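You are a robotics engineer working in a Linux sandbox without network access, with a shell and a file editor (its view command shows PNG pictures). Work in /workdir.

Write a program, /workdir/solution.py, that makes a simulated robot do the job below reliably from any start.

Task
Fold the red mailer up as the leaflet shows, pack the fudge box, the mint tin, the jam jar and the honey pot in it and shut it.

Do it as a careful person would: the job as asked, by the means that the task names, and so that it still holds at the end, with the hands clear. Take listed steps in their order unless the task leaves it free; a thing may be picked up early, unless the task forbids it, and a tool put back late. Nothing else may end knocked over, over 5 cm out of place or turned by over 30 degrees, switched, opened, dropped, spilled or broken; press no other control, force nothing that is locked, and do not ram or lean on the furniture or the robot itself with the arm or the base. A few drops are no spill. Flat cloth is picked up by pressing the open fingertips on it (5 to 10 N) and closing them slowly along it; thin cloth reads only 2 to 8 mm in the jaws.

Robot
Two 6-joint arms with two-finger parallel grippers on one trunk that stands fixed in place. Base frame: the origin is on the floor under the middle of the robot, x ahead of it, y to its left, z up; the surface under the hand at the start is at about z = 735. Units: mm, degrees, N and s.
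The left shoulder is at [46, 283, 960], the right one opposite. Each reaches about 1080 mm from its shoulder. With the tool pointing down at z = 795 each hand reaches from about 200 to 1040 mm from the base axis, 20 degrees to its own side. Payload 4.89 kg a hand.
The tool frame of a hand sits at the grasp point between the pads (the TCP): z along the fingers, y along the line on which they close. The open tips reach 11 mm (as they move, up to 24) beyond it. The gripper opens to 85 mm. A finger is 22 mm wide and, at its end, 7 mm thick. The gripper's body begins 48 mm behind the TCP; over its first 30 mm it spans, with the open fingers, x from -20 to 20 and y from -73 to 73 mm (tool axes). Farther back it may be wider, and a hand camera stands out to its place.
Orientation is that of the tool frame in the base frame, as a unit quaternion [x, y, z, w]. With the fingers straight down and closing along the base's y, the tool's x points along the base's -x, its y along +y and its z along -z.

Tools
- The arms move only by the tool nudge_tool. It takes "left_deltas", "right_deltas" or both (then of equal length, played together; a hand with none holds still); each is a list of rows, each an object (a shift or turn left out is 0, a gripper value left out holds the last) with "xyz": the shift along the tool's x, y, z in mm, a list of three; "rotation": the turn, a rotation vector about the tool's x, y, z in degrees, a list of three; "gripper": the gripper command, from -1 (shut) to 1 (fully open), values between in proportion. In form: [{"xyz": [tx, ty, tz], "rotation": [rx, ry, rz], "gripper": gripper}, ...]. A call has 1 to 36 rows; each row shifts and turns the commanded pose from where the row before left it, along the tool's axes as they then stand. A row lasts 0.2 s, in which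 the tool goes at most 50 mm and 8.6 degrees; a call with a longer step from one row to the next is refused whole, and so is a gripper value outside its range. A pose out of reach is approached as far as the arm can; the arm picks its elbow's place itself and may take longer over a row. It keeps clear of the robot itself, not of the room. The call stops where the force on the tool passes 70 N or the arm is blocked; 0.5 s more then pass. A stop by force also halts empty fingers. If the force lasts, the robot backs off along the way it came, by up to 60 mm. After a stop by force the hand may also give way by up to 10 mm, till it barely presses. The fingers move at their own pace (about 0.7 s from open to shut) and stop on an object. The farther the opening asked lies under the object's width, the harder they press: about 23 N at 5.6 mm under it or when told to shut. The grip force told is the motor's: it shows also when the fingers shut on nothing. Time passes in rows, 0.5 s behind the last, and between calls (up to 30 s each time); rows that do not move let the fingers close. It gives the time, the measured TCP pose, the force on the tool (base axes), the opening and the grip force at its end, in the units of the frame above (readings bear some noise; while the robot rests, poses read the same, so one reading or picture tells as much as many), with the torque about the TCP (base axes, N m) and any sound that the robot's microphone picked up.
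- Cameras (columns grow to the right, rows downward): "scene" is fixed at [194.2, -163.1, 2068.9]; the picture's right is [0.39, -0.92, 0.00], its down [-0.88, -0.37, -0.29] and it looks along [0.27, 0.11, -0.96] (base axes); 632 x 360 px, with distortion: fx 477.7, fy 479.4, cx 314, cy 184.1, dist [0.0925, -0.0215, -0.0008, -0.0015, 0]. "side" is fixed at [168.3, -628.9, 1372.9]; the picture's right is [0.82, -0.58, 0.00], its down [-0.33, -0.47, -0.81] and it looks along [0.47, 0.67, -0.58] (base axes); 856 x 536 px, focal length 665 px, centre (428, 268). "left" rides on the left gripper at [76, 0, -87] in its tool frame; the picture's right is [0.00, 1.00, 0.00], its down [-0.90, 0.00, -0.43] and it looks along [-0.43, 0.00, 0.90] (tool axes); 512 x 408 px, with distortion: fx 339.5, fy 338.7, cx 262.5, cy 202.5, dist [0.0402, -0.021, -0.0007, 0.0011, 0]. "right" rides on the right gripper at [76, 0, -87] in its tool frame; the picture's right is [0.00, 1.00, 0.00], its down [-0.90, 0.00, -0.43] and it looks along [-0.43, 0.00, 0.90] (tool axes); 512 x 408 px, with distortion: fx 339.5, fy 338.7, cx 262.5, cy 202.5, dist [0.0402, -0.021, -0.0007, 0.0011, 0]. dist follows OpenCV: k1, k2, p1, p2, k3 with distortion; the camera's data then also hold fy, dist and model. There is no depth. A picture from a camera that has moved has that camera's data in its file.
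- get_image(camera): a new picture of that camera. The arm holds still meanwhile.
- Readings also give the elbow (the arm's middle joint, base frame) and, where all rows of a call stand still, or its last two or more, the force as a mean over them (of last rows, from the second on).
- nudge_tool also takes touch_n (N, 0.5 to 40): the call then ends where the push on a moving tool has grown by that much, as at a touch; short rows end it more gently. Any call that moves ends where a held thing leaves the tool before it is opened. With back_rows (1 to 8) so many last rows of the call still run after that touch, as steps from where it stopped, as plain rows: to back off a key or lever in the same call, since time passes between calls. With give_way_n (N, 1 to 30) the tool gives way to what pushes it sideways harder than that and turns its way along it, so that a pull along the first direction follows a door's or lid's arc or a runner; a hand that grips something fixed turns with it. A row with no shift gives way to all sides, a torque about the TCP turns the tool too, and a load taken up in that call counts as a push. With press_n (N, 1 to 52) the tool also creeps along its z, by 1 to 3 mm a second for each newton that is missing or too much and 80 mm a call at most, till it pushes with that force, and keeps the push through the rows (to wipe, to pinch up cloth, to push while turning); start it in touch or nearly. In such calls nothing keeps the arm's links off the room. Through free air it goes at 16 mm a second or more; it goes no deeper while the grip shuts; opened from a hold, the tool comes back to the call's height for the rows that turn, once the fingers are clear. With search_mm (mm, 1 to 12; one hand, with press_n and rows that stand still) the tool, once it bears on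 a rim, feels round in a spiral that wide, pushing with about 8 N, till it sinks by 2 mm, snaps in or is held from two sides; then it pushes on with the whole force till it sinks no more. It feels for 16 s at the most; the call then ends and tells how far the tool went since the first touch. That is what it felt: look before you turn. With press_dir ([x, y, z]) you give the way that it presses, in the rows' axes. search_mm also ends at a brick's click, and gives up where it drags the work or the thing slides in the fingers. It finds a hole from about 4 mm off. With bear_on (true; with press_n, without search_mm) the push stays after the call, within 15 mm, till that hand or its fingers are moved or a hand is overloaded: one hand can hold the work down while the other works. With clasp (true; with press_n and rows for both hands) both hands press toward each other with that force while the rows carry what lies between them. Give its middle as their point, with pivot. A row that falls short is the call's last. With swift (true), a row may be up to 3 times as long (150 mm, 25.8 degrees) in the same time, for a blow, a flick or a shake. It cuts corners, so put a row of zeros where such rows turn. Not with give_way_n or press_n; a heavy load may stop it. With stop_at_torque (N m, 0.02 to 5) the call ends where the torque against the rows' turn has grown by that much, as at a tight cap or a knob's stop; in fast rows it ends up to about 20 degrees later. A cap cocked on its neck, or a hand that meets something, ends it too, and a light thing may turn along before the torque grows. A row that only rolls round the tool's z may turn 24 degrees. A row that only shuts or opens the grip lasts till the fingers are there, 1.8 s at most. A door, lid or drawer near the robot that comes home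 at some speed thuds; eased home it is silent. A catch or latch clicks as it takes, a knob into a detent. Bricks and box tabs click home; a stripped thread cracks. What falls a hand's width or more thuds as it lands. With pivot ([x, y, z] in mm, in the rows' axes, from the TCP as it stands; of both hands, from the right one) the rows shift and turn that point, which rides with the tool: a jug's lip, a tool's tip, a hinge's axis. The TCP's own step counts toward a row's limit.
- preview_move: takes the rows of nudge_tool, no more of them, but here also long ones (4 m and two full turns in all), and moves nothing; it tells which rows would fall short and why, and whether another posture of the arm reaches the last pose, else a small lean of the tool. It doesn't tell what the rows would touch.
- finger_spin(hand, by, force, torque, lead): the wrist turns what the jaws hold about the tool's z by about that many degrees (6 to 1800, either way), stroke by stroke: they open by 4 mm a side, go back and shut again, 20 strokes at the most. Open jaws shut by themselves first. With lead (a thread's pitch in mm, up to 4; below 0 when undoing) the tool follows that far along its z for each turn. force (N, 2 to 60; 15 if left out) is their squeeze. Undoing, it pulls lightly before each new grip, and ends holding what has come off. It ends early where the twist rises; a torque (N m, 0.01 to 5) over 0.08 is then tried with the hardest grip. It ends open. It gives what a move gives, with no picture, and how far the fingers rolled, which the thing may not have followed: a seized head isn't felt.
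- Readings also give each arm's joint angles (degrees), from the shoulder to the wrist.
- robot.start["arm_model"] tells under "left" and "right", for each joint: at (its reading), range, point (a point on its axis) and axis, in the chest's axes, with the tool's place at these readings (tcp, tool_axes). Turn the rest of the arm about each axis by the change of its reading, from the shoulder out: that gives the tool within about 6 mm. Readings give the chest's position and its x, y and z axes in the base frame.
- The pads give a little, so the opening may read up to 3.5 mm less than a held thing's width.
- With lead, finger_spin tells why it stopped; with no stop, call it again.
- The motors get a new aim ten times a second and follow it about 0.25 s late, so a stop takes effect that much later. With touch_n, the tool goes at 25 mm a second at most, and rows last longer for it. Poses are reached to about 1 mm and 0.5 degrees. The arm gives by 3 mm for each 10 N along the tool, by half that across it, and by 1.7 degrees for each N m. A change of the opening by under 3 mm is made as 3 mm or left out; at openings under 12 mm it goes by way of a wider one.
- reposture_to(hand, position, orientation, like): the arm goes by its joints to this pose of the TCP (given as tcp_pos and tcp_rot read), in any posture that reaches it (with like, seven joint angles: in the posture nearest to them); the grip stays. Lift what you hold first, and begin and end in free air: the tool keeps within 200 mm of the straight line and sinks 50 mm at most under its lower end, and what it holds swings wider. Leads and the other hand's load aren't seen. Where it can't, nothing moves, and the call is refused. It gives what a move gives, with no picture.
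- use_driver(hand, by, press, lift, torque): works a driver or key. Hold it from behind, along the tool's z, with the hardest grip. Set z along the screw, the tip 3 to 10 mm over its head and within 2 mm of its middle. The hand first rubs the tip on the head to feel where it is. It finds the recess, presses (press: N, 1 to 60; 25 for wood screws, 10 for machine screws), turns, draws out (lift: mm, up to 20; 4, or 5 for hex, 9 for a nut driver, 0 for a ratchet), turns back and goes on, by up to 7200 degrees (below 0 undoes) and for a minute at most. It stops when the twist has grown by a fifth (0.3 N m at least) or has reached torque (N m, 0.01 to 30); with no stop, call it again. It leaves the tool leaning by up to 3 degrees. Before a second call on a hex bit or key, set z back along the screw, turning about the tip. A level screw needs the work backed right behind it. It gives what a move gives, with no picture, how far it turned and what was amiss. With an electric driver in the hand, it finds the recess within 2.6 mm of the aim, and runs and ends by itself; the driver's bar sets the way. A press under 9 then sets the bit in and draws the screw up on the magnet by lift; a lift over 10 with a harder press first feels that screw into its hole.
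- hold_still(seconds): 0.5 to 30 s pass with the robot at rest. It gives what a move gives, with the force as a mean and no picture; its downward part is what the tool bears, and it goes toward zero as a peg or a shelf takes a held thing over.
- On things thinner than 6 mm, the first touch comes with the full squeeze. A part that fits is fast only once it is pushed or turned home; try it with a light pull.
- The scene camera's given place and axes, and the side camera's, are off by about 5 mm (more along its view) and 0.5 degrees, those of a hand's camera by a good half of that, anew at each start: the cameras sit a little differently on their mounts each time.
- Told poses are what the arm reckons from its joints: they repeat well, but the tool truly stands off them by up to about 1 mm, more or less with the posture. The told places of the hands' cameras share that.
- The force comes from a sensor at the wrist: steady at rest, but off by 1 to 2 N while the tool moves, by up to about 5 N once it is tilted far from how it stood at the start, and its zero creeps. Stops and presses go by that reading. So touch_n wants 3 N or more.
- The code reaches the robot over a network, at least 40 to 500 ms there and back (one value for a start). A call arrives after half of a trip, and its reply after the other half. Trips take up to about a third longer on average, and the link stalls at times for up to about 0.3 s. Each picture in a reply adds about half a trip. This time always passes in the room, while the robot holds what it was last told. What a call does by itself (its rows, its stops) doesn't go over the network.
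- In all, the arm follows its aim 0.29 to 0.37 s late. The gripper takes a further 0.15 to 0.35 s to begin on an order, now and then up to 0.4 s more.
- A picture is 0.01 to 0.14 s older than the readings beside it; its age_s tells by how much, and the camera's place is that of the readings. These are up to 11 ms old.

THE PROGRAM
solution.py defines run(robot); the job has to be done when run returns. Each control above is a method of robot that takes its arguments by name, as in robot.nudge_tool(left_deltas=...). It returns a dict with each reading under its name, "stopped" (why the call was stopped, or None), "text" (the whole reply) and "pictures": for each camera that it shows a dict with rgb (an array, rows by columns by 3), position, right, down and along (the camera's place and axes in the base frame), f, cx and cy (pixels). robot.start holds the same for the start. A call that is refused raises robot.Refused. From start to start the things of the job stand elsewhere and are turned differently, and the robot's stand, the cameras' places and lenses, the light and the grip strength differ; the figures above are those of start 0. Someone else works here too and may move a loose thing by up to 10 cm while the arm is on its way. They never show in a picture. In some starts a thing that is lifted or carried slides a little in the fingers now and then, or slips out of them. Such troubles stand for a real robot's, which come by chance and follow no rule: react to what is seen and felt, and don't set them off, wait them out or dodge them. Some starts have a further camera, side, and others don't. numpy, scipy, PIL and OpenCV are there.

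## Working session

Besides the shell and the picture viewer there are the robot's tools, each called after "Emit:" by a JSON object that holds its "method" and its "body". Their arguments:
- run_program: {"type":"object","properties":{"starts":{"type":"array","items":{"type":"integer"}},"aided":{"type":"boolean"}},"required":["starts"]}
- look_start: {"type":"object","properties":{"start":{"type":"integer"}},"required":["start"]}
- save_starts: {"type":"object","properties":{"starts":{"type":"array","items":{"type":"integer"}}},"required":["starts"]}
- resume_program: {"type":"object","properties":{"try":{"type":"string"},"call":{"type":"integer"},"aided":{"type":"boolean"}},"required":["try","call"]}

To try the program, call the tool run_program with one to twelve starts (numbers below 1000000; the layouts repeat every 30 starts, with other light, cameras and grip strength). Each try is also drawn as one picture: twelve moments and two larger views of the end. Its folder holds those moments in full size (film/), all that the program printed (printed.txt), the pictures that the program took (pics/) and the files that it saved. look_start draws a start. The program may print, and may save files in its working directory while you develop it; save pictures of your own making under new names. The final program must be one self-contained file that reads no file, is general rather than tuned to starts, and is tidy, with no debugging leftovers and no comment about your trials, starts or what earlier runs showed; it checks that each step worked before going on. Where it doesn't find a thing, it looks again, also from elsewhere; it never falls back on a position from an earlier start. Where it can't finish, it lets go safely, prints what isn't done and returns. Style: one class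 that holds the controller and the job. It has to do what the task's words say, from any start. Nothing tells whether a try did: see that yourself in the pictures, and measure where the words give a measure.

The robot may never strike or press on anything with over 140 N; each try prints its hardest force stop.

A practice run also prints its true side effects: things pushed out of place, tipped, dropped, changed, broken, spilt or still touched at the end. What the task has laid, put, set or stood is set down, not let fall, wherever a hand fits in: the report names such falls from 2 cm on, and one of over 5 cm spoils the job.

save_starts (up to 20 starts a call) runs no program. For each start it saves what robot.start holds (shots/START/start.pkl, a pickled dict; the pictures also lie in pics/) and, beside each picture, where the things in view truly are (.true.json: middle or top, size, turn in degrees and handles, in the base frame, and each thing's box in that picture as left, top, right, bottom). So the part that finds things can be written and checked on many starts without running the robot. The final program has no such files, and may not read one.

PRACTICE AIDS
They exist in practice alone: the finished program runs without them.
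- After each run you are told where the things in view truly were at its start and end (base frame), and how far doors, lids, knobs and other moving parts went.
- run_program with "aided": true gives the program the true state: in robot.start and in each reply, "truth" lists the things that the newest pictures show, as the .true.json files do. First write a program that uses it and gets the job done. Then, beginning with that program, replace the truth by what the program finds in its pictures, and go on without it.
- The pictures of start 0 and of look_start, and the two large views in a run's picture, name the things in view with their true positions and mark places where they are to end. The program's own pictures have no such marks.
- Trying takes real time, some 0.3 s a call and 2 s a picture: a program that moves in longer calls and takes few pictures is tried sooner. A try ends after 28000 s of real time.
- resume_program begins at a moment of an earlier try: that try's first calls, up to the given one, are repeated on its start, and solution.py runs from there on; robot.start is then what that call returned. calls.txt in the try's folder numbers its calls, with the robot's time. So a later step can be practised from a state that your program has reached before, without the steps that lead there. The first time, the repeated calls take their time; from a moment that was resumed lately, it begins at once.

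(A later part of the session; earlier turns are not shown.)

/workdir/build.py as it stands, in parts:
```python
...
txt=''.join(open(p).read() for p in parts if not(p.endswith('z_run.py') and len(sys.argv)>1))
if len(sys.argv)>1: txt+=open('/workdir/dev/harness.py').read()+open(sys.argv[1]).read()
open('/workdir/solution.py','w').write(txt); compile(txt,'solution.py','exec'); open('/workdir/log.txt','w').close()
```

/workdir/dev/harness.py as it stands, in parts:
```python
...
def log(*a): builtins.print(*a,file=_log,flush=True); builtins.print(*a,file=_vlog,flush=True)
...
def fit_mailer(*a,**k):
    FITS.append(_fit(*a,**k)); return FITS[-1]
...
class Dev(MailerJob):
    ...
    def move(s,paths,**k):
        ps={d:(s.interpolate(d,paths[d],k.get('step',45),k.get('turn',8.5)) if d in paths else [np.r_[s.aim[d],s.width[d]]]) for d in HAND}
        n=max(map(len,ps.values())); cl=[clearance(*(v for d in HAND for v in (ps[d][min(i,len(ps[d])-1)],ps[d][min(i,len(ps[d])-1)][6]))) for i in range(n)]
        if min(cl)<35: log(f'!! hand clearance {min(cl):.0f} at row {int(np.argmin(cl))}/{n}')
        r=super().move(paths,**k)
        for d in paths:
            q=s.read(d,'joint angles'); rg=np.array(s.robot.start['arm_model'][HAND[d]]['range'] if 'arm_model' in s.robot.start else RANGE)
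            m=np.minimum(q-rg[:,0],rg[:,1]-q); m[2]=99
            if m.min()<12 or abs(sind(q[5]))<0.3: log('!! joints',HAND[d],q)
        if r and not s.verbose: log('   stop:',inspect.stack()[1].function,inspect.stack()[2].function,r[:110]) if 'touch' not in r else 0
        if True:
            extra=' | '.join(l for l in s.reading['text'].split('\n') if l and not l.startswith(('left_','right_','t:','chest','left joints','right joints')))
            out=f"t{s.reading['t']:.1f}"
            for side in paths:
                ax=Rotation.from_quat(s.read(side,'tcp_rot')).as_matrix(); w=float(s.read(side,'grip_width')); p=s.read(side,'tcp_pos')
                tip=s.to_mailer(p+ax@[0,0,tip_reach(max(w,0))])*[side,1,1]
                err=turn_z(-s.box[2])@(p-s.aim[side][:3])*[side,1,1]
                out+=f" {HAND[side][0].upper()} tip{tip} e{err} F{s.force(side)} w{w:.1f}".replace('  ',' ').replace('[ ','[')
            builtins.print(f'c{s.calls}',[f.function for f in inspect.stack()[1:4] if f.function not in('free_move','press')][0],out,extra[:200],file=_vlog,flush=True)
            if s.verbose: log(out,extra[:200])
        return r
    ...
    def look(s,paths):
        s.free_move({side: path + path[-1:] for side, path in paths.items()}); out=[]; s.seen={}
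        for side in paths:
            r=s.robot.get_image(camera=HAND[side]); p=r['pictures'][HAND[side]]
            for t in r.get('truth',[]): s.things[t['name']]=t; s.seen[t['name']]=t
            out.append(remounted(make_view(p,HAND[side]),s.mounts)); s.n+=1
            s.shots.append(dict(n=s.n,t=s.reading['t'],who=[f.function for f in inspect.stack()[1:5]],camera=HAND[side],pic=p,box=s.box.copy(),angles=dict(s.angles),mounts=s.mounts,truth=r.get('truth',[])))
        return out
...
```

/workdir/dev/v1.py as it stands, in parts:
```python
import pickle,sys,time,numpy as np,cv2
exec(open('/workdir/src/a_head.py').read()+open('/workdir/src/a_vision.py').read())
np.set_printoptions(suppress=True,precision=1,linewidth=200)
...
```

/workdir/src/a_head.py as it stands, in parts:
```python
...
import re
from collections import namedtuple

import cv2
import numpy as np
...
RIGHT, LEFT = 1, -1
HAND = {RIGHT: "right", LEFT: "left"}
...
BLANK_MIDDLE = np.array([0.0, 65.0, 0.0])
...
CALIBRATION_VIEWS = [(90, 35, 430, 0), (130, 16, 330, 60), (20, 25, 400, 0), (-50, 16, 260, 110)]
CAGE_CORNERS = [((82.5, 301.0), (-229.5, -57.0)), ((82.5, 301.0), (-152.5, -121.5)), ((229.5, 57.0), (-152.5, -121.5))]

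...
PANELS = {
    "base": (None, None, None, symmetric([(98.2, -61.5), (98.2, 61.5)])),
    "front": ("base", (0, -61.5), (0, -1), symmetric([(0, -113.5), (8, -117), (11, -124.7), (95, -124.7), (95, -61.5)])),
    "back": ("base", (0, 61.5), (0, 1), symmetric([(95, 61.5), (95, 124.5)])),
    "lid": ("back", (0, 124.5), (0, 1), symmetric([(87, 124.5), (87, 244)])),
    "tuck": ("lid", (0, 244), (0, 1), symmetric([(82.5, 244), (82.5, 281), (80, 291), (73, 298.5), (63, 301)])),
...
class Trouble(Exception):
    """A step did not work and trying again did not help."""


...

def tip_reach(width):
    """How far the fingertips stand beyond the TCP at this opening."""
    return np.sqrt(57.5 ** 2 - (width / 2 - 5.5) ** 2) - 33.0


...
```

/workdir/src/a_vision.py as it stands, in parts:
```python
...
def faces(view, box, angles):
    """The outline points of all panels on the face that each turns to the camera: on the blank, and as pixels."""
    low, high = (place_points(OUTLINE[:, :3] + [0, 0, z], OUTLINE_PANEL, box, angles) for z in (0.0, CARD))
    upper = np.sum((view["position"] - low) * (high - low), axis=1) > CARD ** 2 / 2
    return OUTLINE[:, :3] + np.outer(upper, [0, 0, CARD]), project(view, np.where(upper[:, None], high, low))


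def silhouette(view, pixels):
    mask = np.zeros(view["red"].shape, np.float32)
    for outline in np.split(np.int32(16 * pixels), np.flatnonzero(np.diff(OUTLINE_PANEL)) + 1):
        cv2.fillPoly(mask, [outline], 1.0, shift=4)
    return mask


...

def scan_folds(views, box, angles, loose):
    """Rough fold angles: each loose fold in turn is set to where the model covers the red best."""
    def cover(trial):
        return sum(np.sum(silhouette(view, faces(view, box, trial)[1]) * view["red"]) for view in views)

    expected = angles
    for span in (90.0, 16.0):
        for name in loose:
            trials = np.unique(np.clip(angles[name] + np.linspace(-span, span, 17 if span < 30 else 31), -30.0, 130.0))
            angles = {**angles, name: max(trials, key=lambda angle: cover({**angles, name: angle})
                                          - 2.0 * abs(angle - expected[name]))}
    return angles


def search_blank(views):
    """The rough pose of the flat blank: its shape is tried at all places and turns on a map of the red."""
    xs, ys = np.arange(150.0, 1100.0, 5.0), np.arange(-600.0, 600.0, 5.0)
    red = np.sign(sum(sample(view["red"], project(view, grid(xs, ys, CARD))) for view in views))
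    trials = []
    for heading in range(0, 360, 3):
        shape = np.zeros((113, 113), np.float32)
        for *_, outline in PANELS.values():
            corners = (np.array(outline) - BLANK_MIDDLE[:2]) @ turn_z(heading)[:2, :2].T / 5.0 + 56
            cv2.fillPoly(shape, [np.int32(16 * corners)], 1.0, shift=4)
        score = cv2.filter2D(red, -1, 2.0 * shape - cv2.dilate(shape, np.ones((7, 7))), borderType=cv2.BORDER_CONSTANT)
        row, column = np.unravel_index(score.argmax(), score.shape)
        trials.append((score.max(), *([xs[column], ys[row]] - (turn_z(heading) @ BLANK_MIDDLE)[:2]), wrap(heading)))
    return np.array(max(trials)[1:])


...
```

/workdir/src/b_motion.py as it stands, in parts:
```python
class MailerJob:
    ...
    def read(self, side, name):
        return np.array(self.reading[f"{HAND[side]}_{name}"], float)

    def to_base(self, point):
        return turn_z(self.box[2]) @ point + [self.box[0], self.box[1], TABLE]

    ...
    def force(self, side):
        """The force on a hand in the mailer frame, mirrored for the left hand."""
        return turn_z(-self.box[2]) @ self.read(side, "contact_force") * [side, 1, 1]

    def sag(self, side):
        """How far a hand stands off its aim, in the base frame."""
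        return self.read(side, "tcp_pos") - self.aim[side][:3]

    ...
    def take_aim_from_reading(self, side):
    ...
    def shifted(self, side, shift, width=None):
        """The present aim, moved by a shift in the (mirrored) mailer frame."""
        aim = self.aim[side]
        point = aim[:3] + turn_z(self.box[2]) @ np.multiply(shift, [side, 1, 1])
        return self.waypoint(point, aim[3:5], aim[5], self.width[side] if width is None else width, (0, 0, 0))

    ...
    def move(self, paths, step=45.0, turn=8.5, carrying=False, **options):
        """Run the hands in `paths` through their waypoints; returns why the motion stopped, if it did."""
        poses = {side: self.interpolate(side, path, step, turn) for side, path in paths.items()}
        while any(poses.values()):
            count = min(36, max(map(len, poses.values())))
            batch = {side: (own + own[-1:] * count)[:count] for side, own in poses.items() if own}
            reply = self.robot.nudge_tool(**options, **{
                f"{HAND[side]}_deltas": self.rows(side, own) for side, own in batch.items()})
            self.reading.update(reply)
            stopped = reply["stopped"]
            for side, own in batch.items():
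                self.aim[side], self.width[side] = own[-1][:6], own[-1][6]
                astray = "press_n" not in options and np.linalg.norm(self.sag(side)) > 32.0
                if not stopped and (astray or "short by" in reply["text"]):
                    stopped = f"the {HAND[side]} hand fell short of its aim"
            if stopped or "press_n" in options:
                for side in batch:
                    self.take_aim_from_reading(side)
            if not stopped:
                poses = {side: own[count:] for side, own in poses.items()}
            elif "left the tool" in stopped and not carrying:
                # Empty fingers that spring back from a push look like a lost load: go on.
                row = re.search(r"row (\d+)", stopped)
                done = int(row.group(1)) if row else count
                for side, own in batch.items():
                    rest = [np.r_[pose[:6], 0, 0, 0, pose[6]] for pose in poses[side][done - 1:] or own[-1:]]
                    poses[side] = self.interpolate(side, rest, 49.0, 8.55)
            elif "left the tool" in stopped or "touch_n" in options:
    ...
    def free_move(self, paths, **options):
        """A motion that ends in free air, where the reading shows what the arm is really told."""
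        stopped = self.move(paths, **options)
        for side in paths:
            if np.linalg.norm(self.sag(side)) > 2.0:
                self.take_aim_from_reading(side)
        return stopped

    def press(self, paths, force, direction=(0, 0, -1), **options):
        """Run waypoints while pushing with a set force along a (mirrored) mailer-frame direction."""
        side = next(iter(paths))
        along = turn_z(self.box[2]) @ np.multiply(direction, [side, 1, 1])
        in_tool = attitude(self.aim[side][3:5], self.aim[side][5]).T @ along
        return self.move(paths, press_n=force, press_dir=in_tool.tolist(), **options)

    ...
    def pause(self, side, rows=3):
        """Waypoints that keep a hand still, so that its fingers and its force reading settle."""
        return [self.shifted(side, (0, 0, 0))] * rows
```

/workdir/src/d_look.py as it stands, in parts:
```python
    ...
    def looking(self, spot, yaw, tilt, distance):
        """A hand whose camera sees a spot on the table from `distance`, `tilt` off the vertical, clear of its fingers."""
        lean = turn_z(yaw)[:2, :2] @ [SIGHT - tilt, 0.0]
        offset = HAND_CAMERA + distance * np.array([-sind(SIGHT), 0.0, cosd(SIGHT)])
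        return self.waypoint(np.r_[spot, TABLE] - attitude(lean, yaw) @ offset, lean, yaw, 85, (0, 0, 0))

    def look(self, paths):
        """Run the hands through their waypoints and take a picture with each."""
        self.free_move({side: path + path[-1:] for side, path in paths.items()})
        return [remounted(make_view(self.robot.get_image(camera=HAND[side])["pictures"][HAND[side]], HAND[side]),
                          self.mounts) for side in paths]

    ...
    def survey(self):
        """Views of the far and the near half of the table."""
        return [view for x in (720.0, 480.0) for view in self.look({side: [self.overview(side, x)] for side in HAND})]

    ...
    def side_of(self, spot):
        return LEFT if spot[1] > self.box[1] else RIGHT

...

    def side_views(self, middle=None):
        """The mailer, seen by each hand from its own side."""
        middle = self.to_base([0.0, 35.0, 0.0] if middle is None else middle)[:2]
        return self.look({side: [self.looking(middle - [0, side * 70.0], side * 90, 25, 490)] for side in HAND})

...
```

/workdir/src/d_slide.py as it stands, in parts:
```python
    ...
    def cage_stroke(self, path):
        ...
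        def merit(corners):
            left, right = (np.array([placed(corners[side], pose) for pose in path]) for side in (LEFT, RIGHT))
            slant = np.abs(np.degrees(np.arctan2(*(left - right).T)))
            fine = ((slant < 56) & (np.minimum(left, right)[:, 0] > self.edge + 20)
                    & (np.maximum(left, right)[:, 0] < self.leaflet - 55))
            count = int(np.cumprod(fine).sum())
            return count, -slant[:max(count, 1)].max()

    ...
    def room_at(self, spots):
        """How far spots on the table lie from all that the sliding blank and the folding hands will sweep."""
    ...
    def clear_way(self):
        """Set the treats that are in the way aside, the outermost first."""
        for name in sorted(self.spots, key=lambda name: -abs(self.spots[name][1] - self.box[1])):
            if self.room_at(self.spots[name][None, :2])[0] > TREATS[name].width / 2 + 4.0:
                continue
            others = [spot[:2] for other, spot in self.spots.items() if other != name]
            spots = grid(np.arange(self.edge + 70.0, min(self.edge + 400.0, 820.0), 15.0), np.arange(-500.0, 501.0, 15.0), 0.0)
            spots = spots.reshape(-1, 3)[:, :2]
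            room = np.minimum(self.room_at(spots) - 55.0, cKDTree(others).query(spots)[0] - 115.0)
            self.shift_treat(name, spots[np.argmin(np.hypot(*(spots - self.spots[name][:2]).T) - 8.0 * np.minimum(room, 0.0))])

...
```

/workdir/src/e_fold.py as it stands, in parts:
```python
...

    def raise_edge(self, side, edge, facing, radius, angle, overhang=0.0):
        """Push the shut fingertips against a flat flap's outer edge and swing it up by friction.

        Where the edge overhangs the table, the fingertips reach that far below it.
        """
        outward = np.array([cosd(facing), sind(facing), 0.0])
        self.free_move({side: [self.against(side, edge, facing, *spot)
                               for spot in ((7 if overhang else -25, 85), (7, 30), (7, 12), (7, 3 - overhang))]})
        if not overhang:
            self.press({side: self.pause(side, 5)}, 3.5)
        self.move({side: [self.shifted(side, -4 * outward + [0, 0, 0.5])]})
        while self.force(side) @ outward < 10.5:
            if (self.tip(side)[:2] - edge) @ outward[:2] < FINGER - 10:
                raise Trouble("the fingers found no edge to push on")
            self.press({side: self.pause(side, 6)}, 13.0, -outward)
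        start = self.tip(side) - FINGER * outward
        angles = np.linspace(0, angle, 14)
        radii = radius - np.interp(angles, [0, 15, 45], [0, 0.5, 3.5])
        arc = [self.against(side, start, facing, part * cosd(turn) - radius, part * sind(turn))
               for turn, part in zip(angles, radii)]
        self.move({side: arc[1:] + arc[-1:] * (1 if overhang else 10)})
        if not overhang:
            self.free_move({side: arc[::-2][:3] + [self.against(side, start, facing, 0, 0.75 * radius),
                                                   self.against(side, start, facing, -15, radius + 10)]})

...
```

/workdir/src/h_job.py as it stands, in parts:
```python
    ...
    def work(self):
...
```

```bash
cd /workdir && cp -r src src_v2 && python3 - <<'E'
import re
def sub(f,a,b,n=1):
    s=open(f).read(); assert s.count(a)>=1,(f,a); open(f,'w').write(s.replace(a,b) if n==0 else s.replace(a,b,n))
# head
sub('src/a_head.py','from collections import namedtuple\n','from collections import namedtuple\nfrom contextlib import suppress\n')
sub('src/a_head.py','CAGE_CORNERS = [((82.5, 301.0), (-229.5, -57.0)), ((82.5, 301.0), (-152.5, -121.5)), ((229.5, 57.0), (-152.5, -121.5))]',
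'''# Pairs of opposite corners by which the flat blank can be slid.
CAGE_CORNERS = [(far, near) for far in ((82.5, 301.0), (229.5, 57.0)) for near in ((-229.5, -57.0), (-152.5, -121.5))]''')
sub('src/a_head.py','''    """A step did not work and trying again did not help."""
''','''    """A motion or a step did not work."""


class OutOfReach(Trouble):
    """A hand fell short of its aim."""
''')
sub('src/a_head.py','''def tip_reach(width):''','''def arm_span(side, spots):
    """How far spots lie from the upright axis of an arm."""
    return np.linalg.norm(np.asarray(spots)[..., :2] - [60.0, -420.0 * side], axis=-1)


def tip_reach(width):''')
# vision
s=open('src/a_vision.py').read()
a=s.index('def scan_folds'); b=s.index('def search_blank')
s=s[:a]+'''def scan_mailer(views, box, angles, wanted, roam):
    """A rough pose and rough folds: each value in turn is set to where the model covers the red best.

    A fold in `wanted` is tried from its last angle to its wanted range, the pose up to `roam` mm away.
    """
    def cover(state):
        pose = np.array([state[axis] for axis in range(3)])
        return sum(np.sum(silhouette(view, faces(view, pose, state)[1]) * view["red"]) for view in views)

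    spans = {axis: box[axis] + np.array([-part, part]) * roam for axis, part in enumerate((1.0, 1.0, 0.3)) if roam}
    spans.update({name: (min(angles[name] - 10.0, low), max(angles[name] + 10.0, high)) for name, (low, high) in wanted.items()})
    state = likely = {**angles, **dict(enumerate(box)), **{name: np.mean(limits) for name, limits in wanted.items()}}
    for _ in range(3 if roam else 2):
        for key, span in spans.items():
            state = {**state, key: max(np.linspace(*span, 35),
                                       key=lambda value: cover({**state, key: value}) - 2.0 * abs(value - likely[key]))}
    return np.array([state[axis] for axis in range(3)]), {name: state[name] for name in PANELS}


'''+s[b:]
open('src/a_vision.py','w').write(s)
# motion
sub('src/b_motion.py','''            stopped = reply["stopped"]
            for side, own in batch.items():
                self.aim[side], self.width[side] = own[-1][:6], own[-1][6]
                astray = "press_n" not in options and np.linalg.norm(self.sag(side)) > 32.0
                if not stopped and (astray or "short by" in reply["text"]):
                    stopped = f"the {HAND[side]} hand fell short of its aim"
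            if stopped or "press_n" in options:
                for side in batch:
                    self.take_aim_from_reading(side)
            if not stopped:
''','''            stopped, short = reply["stopped"], "short by" in reply["text"]
            for side, own in batch.items():
                self.aim[side], self.width[side] = own[-1][:6], own[-1][6]
                short |= "press_n" not in options and np.linalg.norm(self.sag(side)) > 32.0
            if stopped or short or "press_n" in options:
                for side in batch:
                    self.take_aim_from_reading(side)
            if short and not stopped:
                raise OutOfReach("a hand fell short of its aim")
            if not stopped:
''')
# look
sub('src/d_look.py','''        self.free_move({side: path + path[-1:] for side, path in paths.items()})
        return [rem''','''        with suppress(OutOfReach):
            self.free_move({side: path + path[-1:] for side, path in paths.items()})
        return [rem''')
s=open('src/d_look.py').read()
a=s.index('    def side_views'); 
s=s[:a]+'''    def side_views(self, middle):
        """The mailer, seen by each hand from its own side of a point on it."""
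        middle = self.to_base(middle)[:2]
        return self.look({side: [self.looking(middle - [0, side * 70.0], side * 90, 25, 490)] for side in HAND})

    def find_blank(self):
        """Measure the flat blank's pose; where it is not as expected, search the table for it."""
        for _ in range(3):
            views = self.side_views(BLANK_MIDDLE)
            fit = fit_mailer(views, self.box, self.angles)
            if fit.confirmed.sum() > max(0.8 * fit.expected.sum(), 150):
                self.box = fit.box
                return views
            self.box = search_blank(self.survey())
        raise Trouble("the flat mailer was lost from sight")

    def inspect(self, wanted):
        """Measure the mailer's pose and folds; `wanted` gives the range for each fold that was just worked on."""
        views = self.side_views([0.0, -15.0, 0.0])
        loose = [name for name in PANELS if name in wanted or abs(self.angles[name]) > 1.0]
        fits = []
        for roam in (0.0, 120.0):
            fits.append(fit_mailer(views, *scan_mailer(views, self.box, self.angles, wanted, roam), loose))
            if fits[-1].confirmed.sum() > 0.7 * fits[-1].expected.sum():
                break
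        fit = max(fits, key=lambda fit: fit.confirmed.sum())
        if fit.confirmed.sum() < 0.4 * fit.expected.sum():
            raise Trouble("the mailer was lost from sight")
        self.box, self.angles = fit.box, fit.angles
'''
open('src/d_look.py','w').write(s)
# slide
sub('src/d_slide.py','''                    & (np.maximum(left, right)[:, 0] < self.leaflet - 55))''','''                    & (np.maximum(left, right)[:, 0] < self.leaflet - 55)
                    & (np.maximum(arm_span(LEFT, left), arm_span(RIGHT, right)) < 880))''')
sub('src/d_slide.py','''            room = np.minimum(self.room_at(spots) - 55.0, cKDTree(others).query(spots)[0] - 115.0)
''','''            room = np.minimum.reduce([self.room_at(spots) - 55.0, cKDTree(others).query(spots)[0] - 115.0,
                                      arm_span(self.side_of(self.spots[name]), spots) - 410.0])
''')
# fold
sub('src/e_fold.py','''        if not overhang:
            self.press({side: self.pause(side, 5)}, 3.5)
        self.move({side: [self.shifted(side, -4''','''        if not overhang:
            self.touch_down(side)
        self.move({side: [self.shifted(side, -4''')
sub('src/e_fold.py','''    def raise_edge(self''','''    def touch_down(self, side):
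        """Set the fingertips lightly on the table just below them."""
        free = self.force(side)[2]
        for push in (4.0, 4.5, 5.5, 7.0, 9.0):
            self.press({side: self.pause(side, 5)}, max(push + free, 1.0))
            if self.force(side)[2] > free + 2.5:
                return
        raise Trouble("the fingers did not meet the table")

    def raise_edge(self''')
sub('dev/harness.py',"if 'touch' not in r else 0","if 'touch' not in r and 'set_down' not in inspect.stack()[1].function else 0")
sub('dev/harness.py',"        s.free_move({side: path + path[-1:] for side, path in paths.items()}); out=[]; s.seen={}","        try: s.free_move({side: path + path[-1:] for side, path in paths.items()})\n        except OutOfReach: log('!! look fell short',[f.function for f in inspect.stack()[1:3]])\n        out=[]; s.seen={}")
E
grep -h "set_down" runs/060_start[017]/moves.txt | cut -c1-230 | head -30; grep -h "lift_lid" runs/060_start[017]/moves.txt | cut -c1-130
```

```text
   stop: set_down shift_treat stopped in row 4 (right hand): the force on the tool changed by as much as was asked; the commanded pose now l
c34 set_down t64.4 R tip[347.8 -71.3  7.2] e[0. 0. 0.] F[-0.4 -0.1 1.2] w70.0 stopped in row 4 (right hand): the force on the tool changed by as much as was asked; the commanded pose now lies on the row's line, as far along as the
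c35 set_down t66.1 R tip[347.8 -71.3 10. ] e[0. 0. 0.] F[-0.3 -0.3 0.3] w78.5 
c36 set_down t67.5 R tip[347.1 -72.6 84.6] e[-0. -0.7 0. ] F[-0.2 0.1 -0.1] w77.9 
   stop: set_down shift_treat stopped in row 4 (left hand): the force on the tool changed by as much as was asked; the commanded pose now li
c47 set_down t87.7 L tip[306.8 301.2 23.7] e[-0. 0. 0.] F[0.2 0.3 1.7] w38.8 stopped in row 4 (left hand): the force on the tool changed by as much as was asked; the commanded pose now lies on the row's line, as far along as the t
c48 set_down t89.2 L tip[306.8 301.2 25.5] e[-0. 0. 0.] F[0.7 -0.3 0.9] w50.3 
c49 set_down t90.6 L tip[308.2 300.4 100. ] e[0.2 -0.3 0.1] F[0.2 -0.3 0.3] w50.3 
   stop: set_down shift_treat stopped in row 4 (right hand): the force on the tool changed by as much as was asked; the commanded pose now l
c60 set_down t109.3 R tip[293.2 -252.4  8.9] e[0. 0. 0.] F[0.6 0.3 -0.3] w48.3 stopped in row 4 (right hand): the force on the tool changed by as much as was asked; the commanded pose now lies on the row's line, as far along as th
c61 set_down t111.0 R tip[292.8 -253.  10.6] e[-0.1 -0.1 0. ] F[0.7 0.6 -0.7] w57.5 
c62 set_down t112.4 R tip[292.8 -252.2  85.7] e[-0.3 -0.2 0.1] F[0.1 0. -0.7] w57.5 
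   stop: set_down pack stopped in row 5 (right hand): the force on the tool changed by as much as was asked; the commanded pose now l
c243 set_down t570.8 R tip[14.8 -26.4 10.8] e[0. 0. 0.] F[-0.6 0.5 0.5] w70.0 stopped in row 5 (right hand): the force on the tool changed by as much as was asked; the commanded pose now lies on the row's line, as far along as the
c244 set_down t572.5 R tip[14.9 -26.5 13.4] e[0. -0.1 0. ] F[-0.6 -0.5 0.2] w77.9 
c245 set_down t573.9 R tip[16.5 -25.7 85.1] e[0.6 0.3 0.3] F[-0.2 -0.6 -0.4] w78.5 
c256 set_down t593.9 R tip[-25.6 31.8 12.4] e[0.4 0.4 2. ] F[0.5 -0.7 3.2] w48.3 
c257 set_down t596.0 R tip[-25.6 31.1 13.9] e[0.4 0.3 2. ] F[0.2 0. -0.8] w56.8 
c258 set_down t597.4 R tip[-26.1 30.7 83.9] e[0. -0.2 -1.6] F[-0.3 0.3 -1.5] w56.8 
c269 set_down t619.8 L tip[-35.2 32.9 22.7] e[-0.1 0.3 1.7] F[1.4 0.6 4.3] w38.4 
c270 set_down t621.5 L tip[-35.5 32.  23.3] e[-0.4 0.1 0.6] F[1.9 0.4 2.4] w50.3 
c271 set_down t622.9 L tip[-35.2 32.1 96.7] e[-0.1 0.1 0.5] F[1.4 1.4 1.2] w50.3 
   stop: set_down pack stopped in row 5 (left hand): the force on the tool changed by as much as was asked; the commanded pose now li
c282 set_down t643.2 L tip[45.1 -24.2 26.3] e[-0. 0. 0.] F[-0.5 0.5 1.3] w38.8 stopped in row 5 (left hand): the force on the tool changed by as much as was asked; the commanded pose now lies on the row's line, as far along as the
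c283 set_down t644.9 L tip[45.1 -24.2 28.1] e[-0. 0. 0.] F[-0.7 0.4 1.8] w50.3 
c284 set_down t646.4 L tip[44.6 -24.1 99.9] e[-0.5 -0.2 0. ] F[0.2 0.5 0.7] w50.3 
   stop: set_down shift_treat stopped in row 4 (left hand): the force on the tool changed by as much as was asked; the commanded pose now li
c34 set_down t62.6 L tip[454. 226.  19.4] e[-0. 0. 0.] F[-1.1 0.9 1.2] w38.5 stopped in row 4 (left hand): the force on the tool changed by as much as was asked; the commanded pose now lies on the row's line, as far along as the t
c35 set_down t64.3 L tip[454.3 225.5 21.1] e[-0. 0. 0.] F[-1.4 0.7 0.7] w50.4 
c36 set_down t65.7 L tip[454.4 225.7 96.5] e[0.3 0.6 0.2] F[-0.1 0.5 0.1] w50.4 
c85 lift_lid t164.9 R tip[55.1 263.8 14.5] e[0.2 -0.1 0.2] F[-0. -0.5 -0.7] w70.7 
c86 lift_lid t169.4 R tip[55.1 244.8 26.7] e[0.2 1.1 1.3] F[-0.2 5.9 2.1] w3.7 
c91 lift_lid t183.5 R tip[54.3 -31.5 188.3] e[-0.6 2.1 4.5] F[-0.8 2.2 -1.7] w3.1 
c92 lift_lid t185.5 R tip[55.8 118.5 202. ] e[0.9 1.4 2.4] F[-0.6 -0.9 -1.5] w2.7 
c93 lift_lid t187.9 R tip[56.2 119.1 260.1] e[0.9 1.9 2.2] F[0.2 -0.2 -1.1] w50.3 
c71 lift_lid t140.1 R tip[55.1 264.7 14. ] e[0.1 0.7 -0.3] F[0.1 0.3 0.2] w70.8 
c72 lift_lid t144.4 R tip[55.2 245.6 27.3] e[0.2 1.6 1.9] F[0.9 4.6 2.3] w3.3 
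c77 lift_lid t158.5 R tip[54.1 -31.6 186.5] e[-0.8 2.  2.7] F[-0.4 2.8 -1.6] w3.3 
c78 lift_lid t160.6 R tip[54.7 119.3 201.6] e[-0.3 2.1 2. ] F[0.1 -0.4 -1.8] w2.9 
c79 lift_lid t163.0 R tip[55. 118.7 259.9] e[-0.3 1.4 2. ] F[0.6 -0. -0.4] w50.4 
c103 lift_lid t233.1 R tip[55.4 263.8 14.8] e[0.4 -0.1 0.8] F[0.3 -0.1 -0.6] w69.9 
c104 lift_lid t237.9 R tip[55.3 245.3 28.9] e[0.4 1.5 3.5] F[0.4 5.2 2.8] w3.0 
c109 lift_lid t253.6 R tip[55.7 -31.6 188.6] e[0.9 1.8 4.8] F[-0.7 1.6 -0.9] w3.0 
c110 lift_lid t256.8 R tip[56. 117.7 204.4] e[1.2 0.4 4.8] F[-1.1 -1.1 -1.9] w2.7 
c111 lift_lid t259.8 R tip[56.3 118.4 262.8] e[1.1 1.2 4.9] F[-0.2 0.5 -0.3] w50.5 
```

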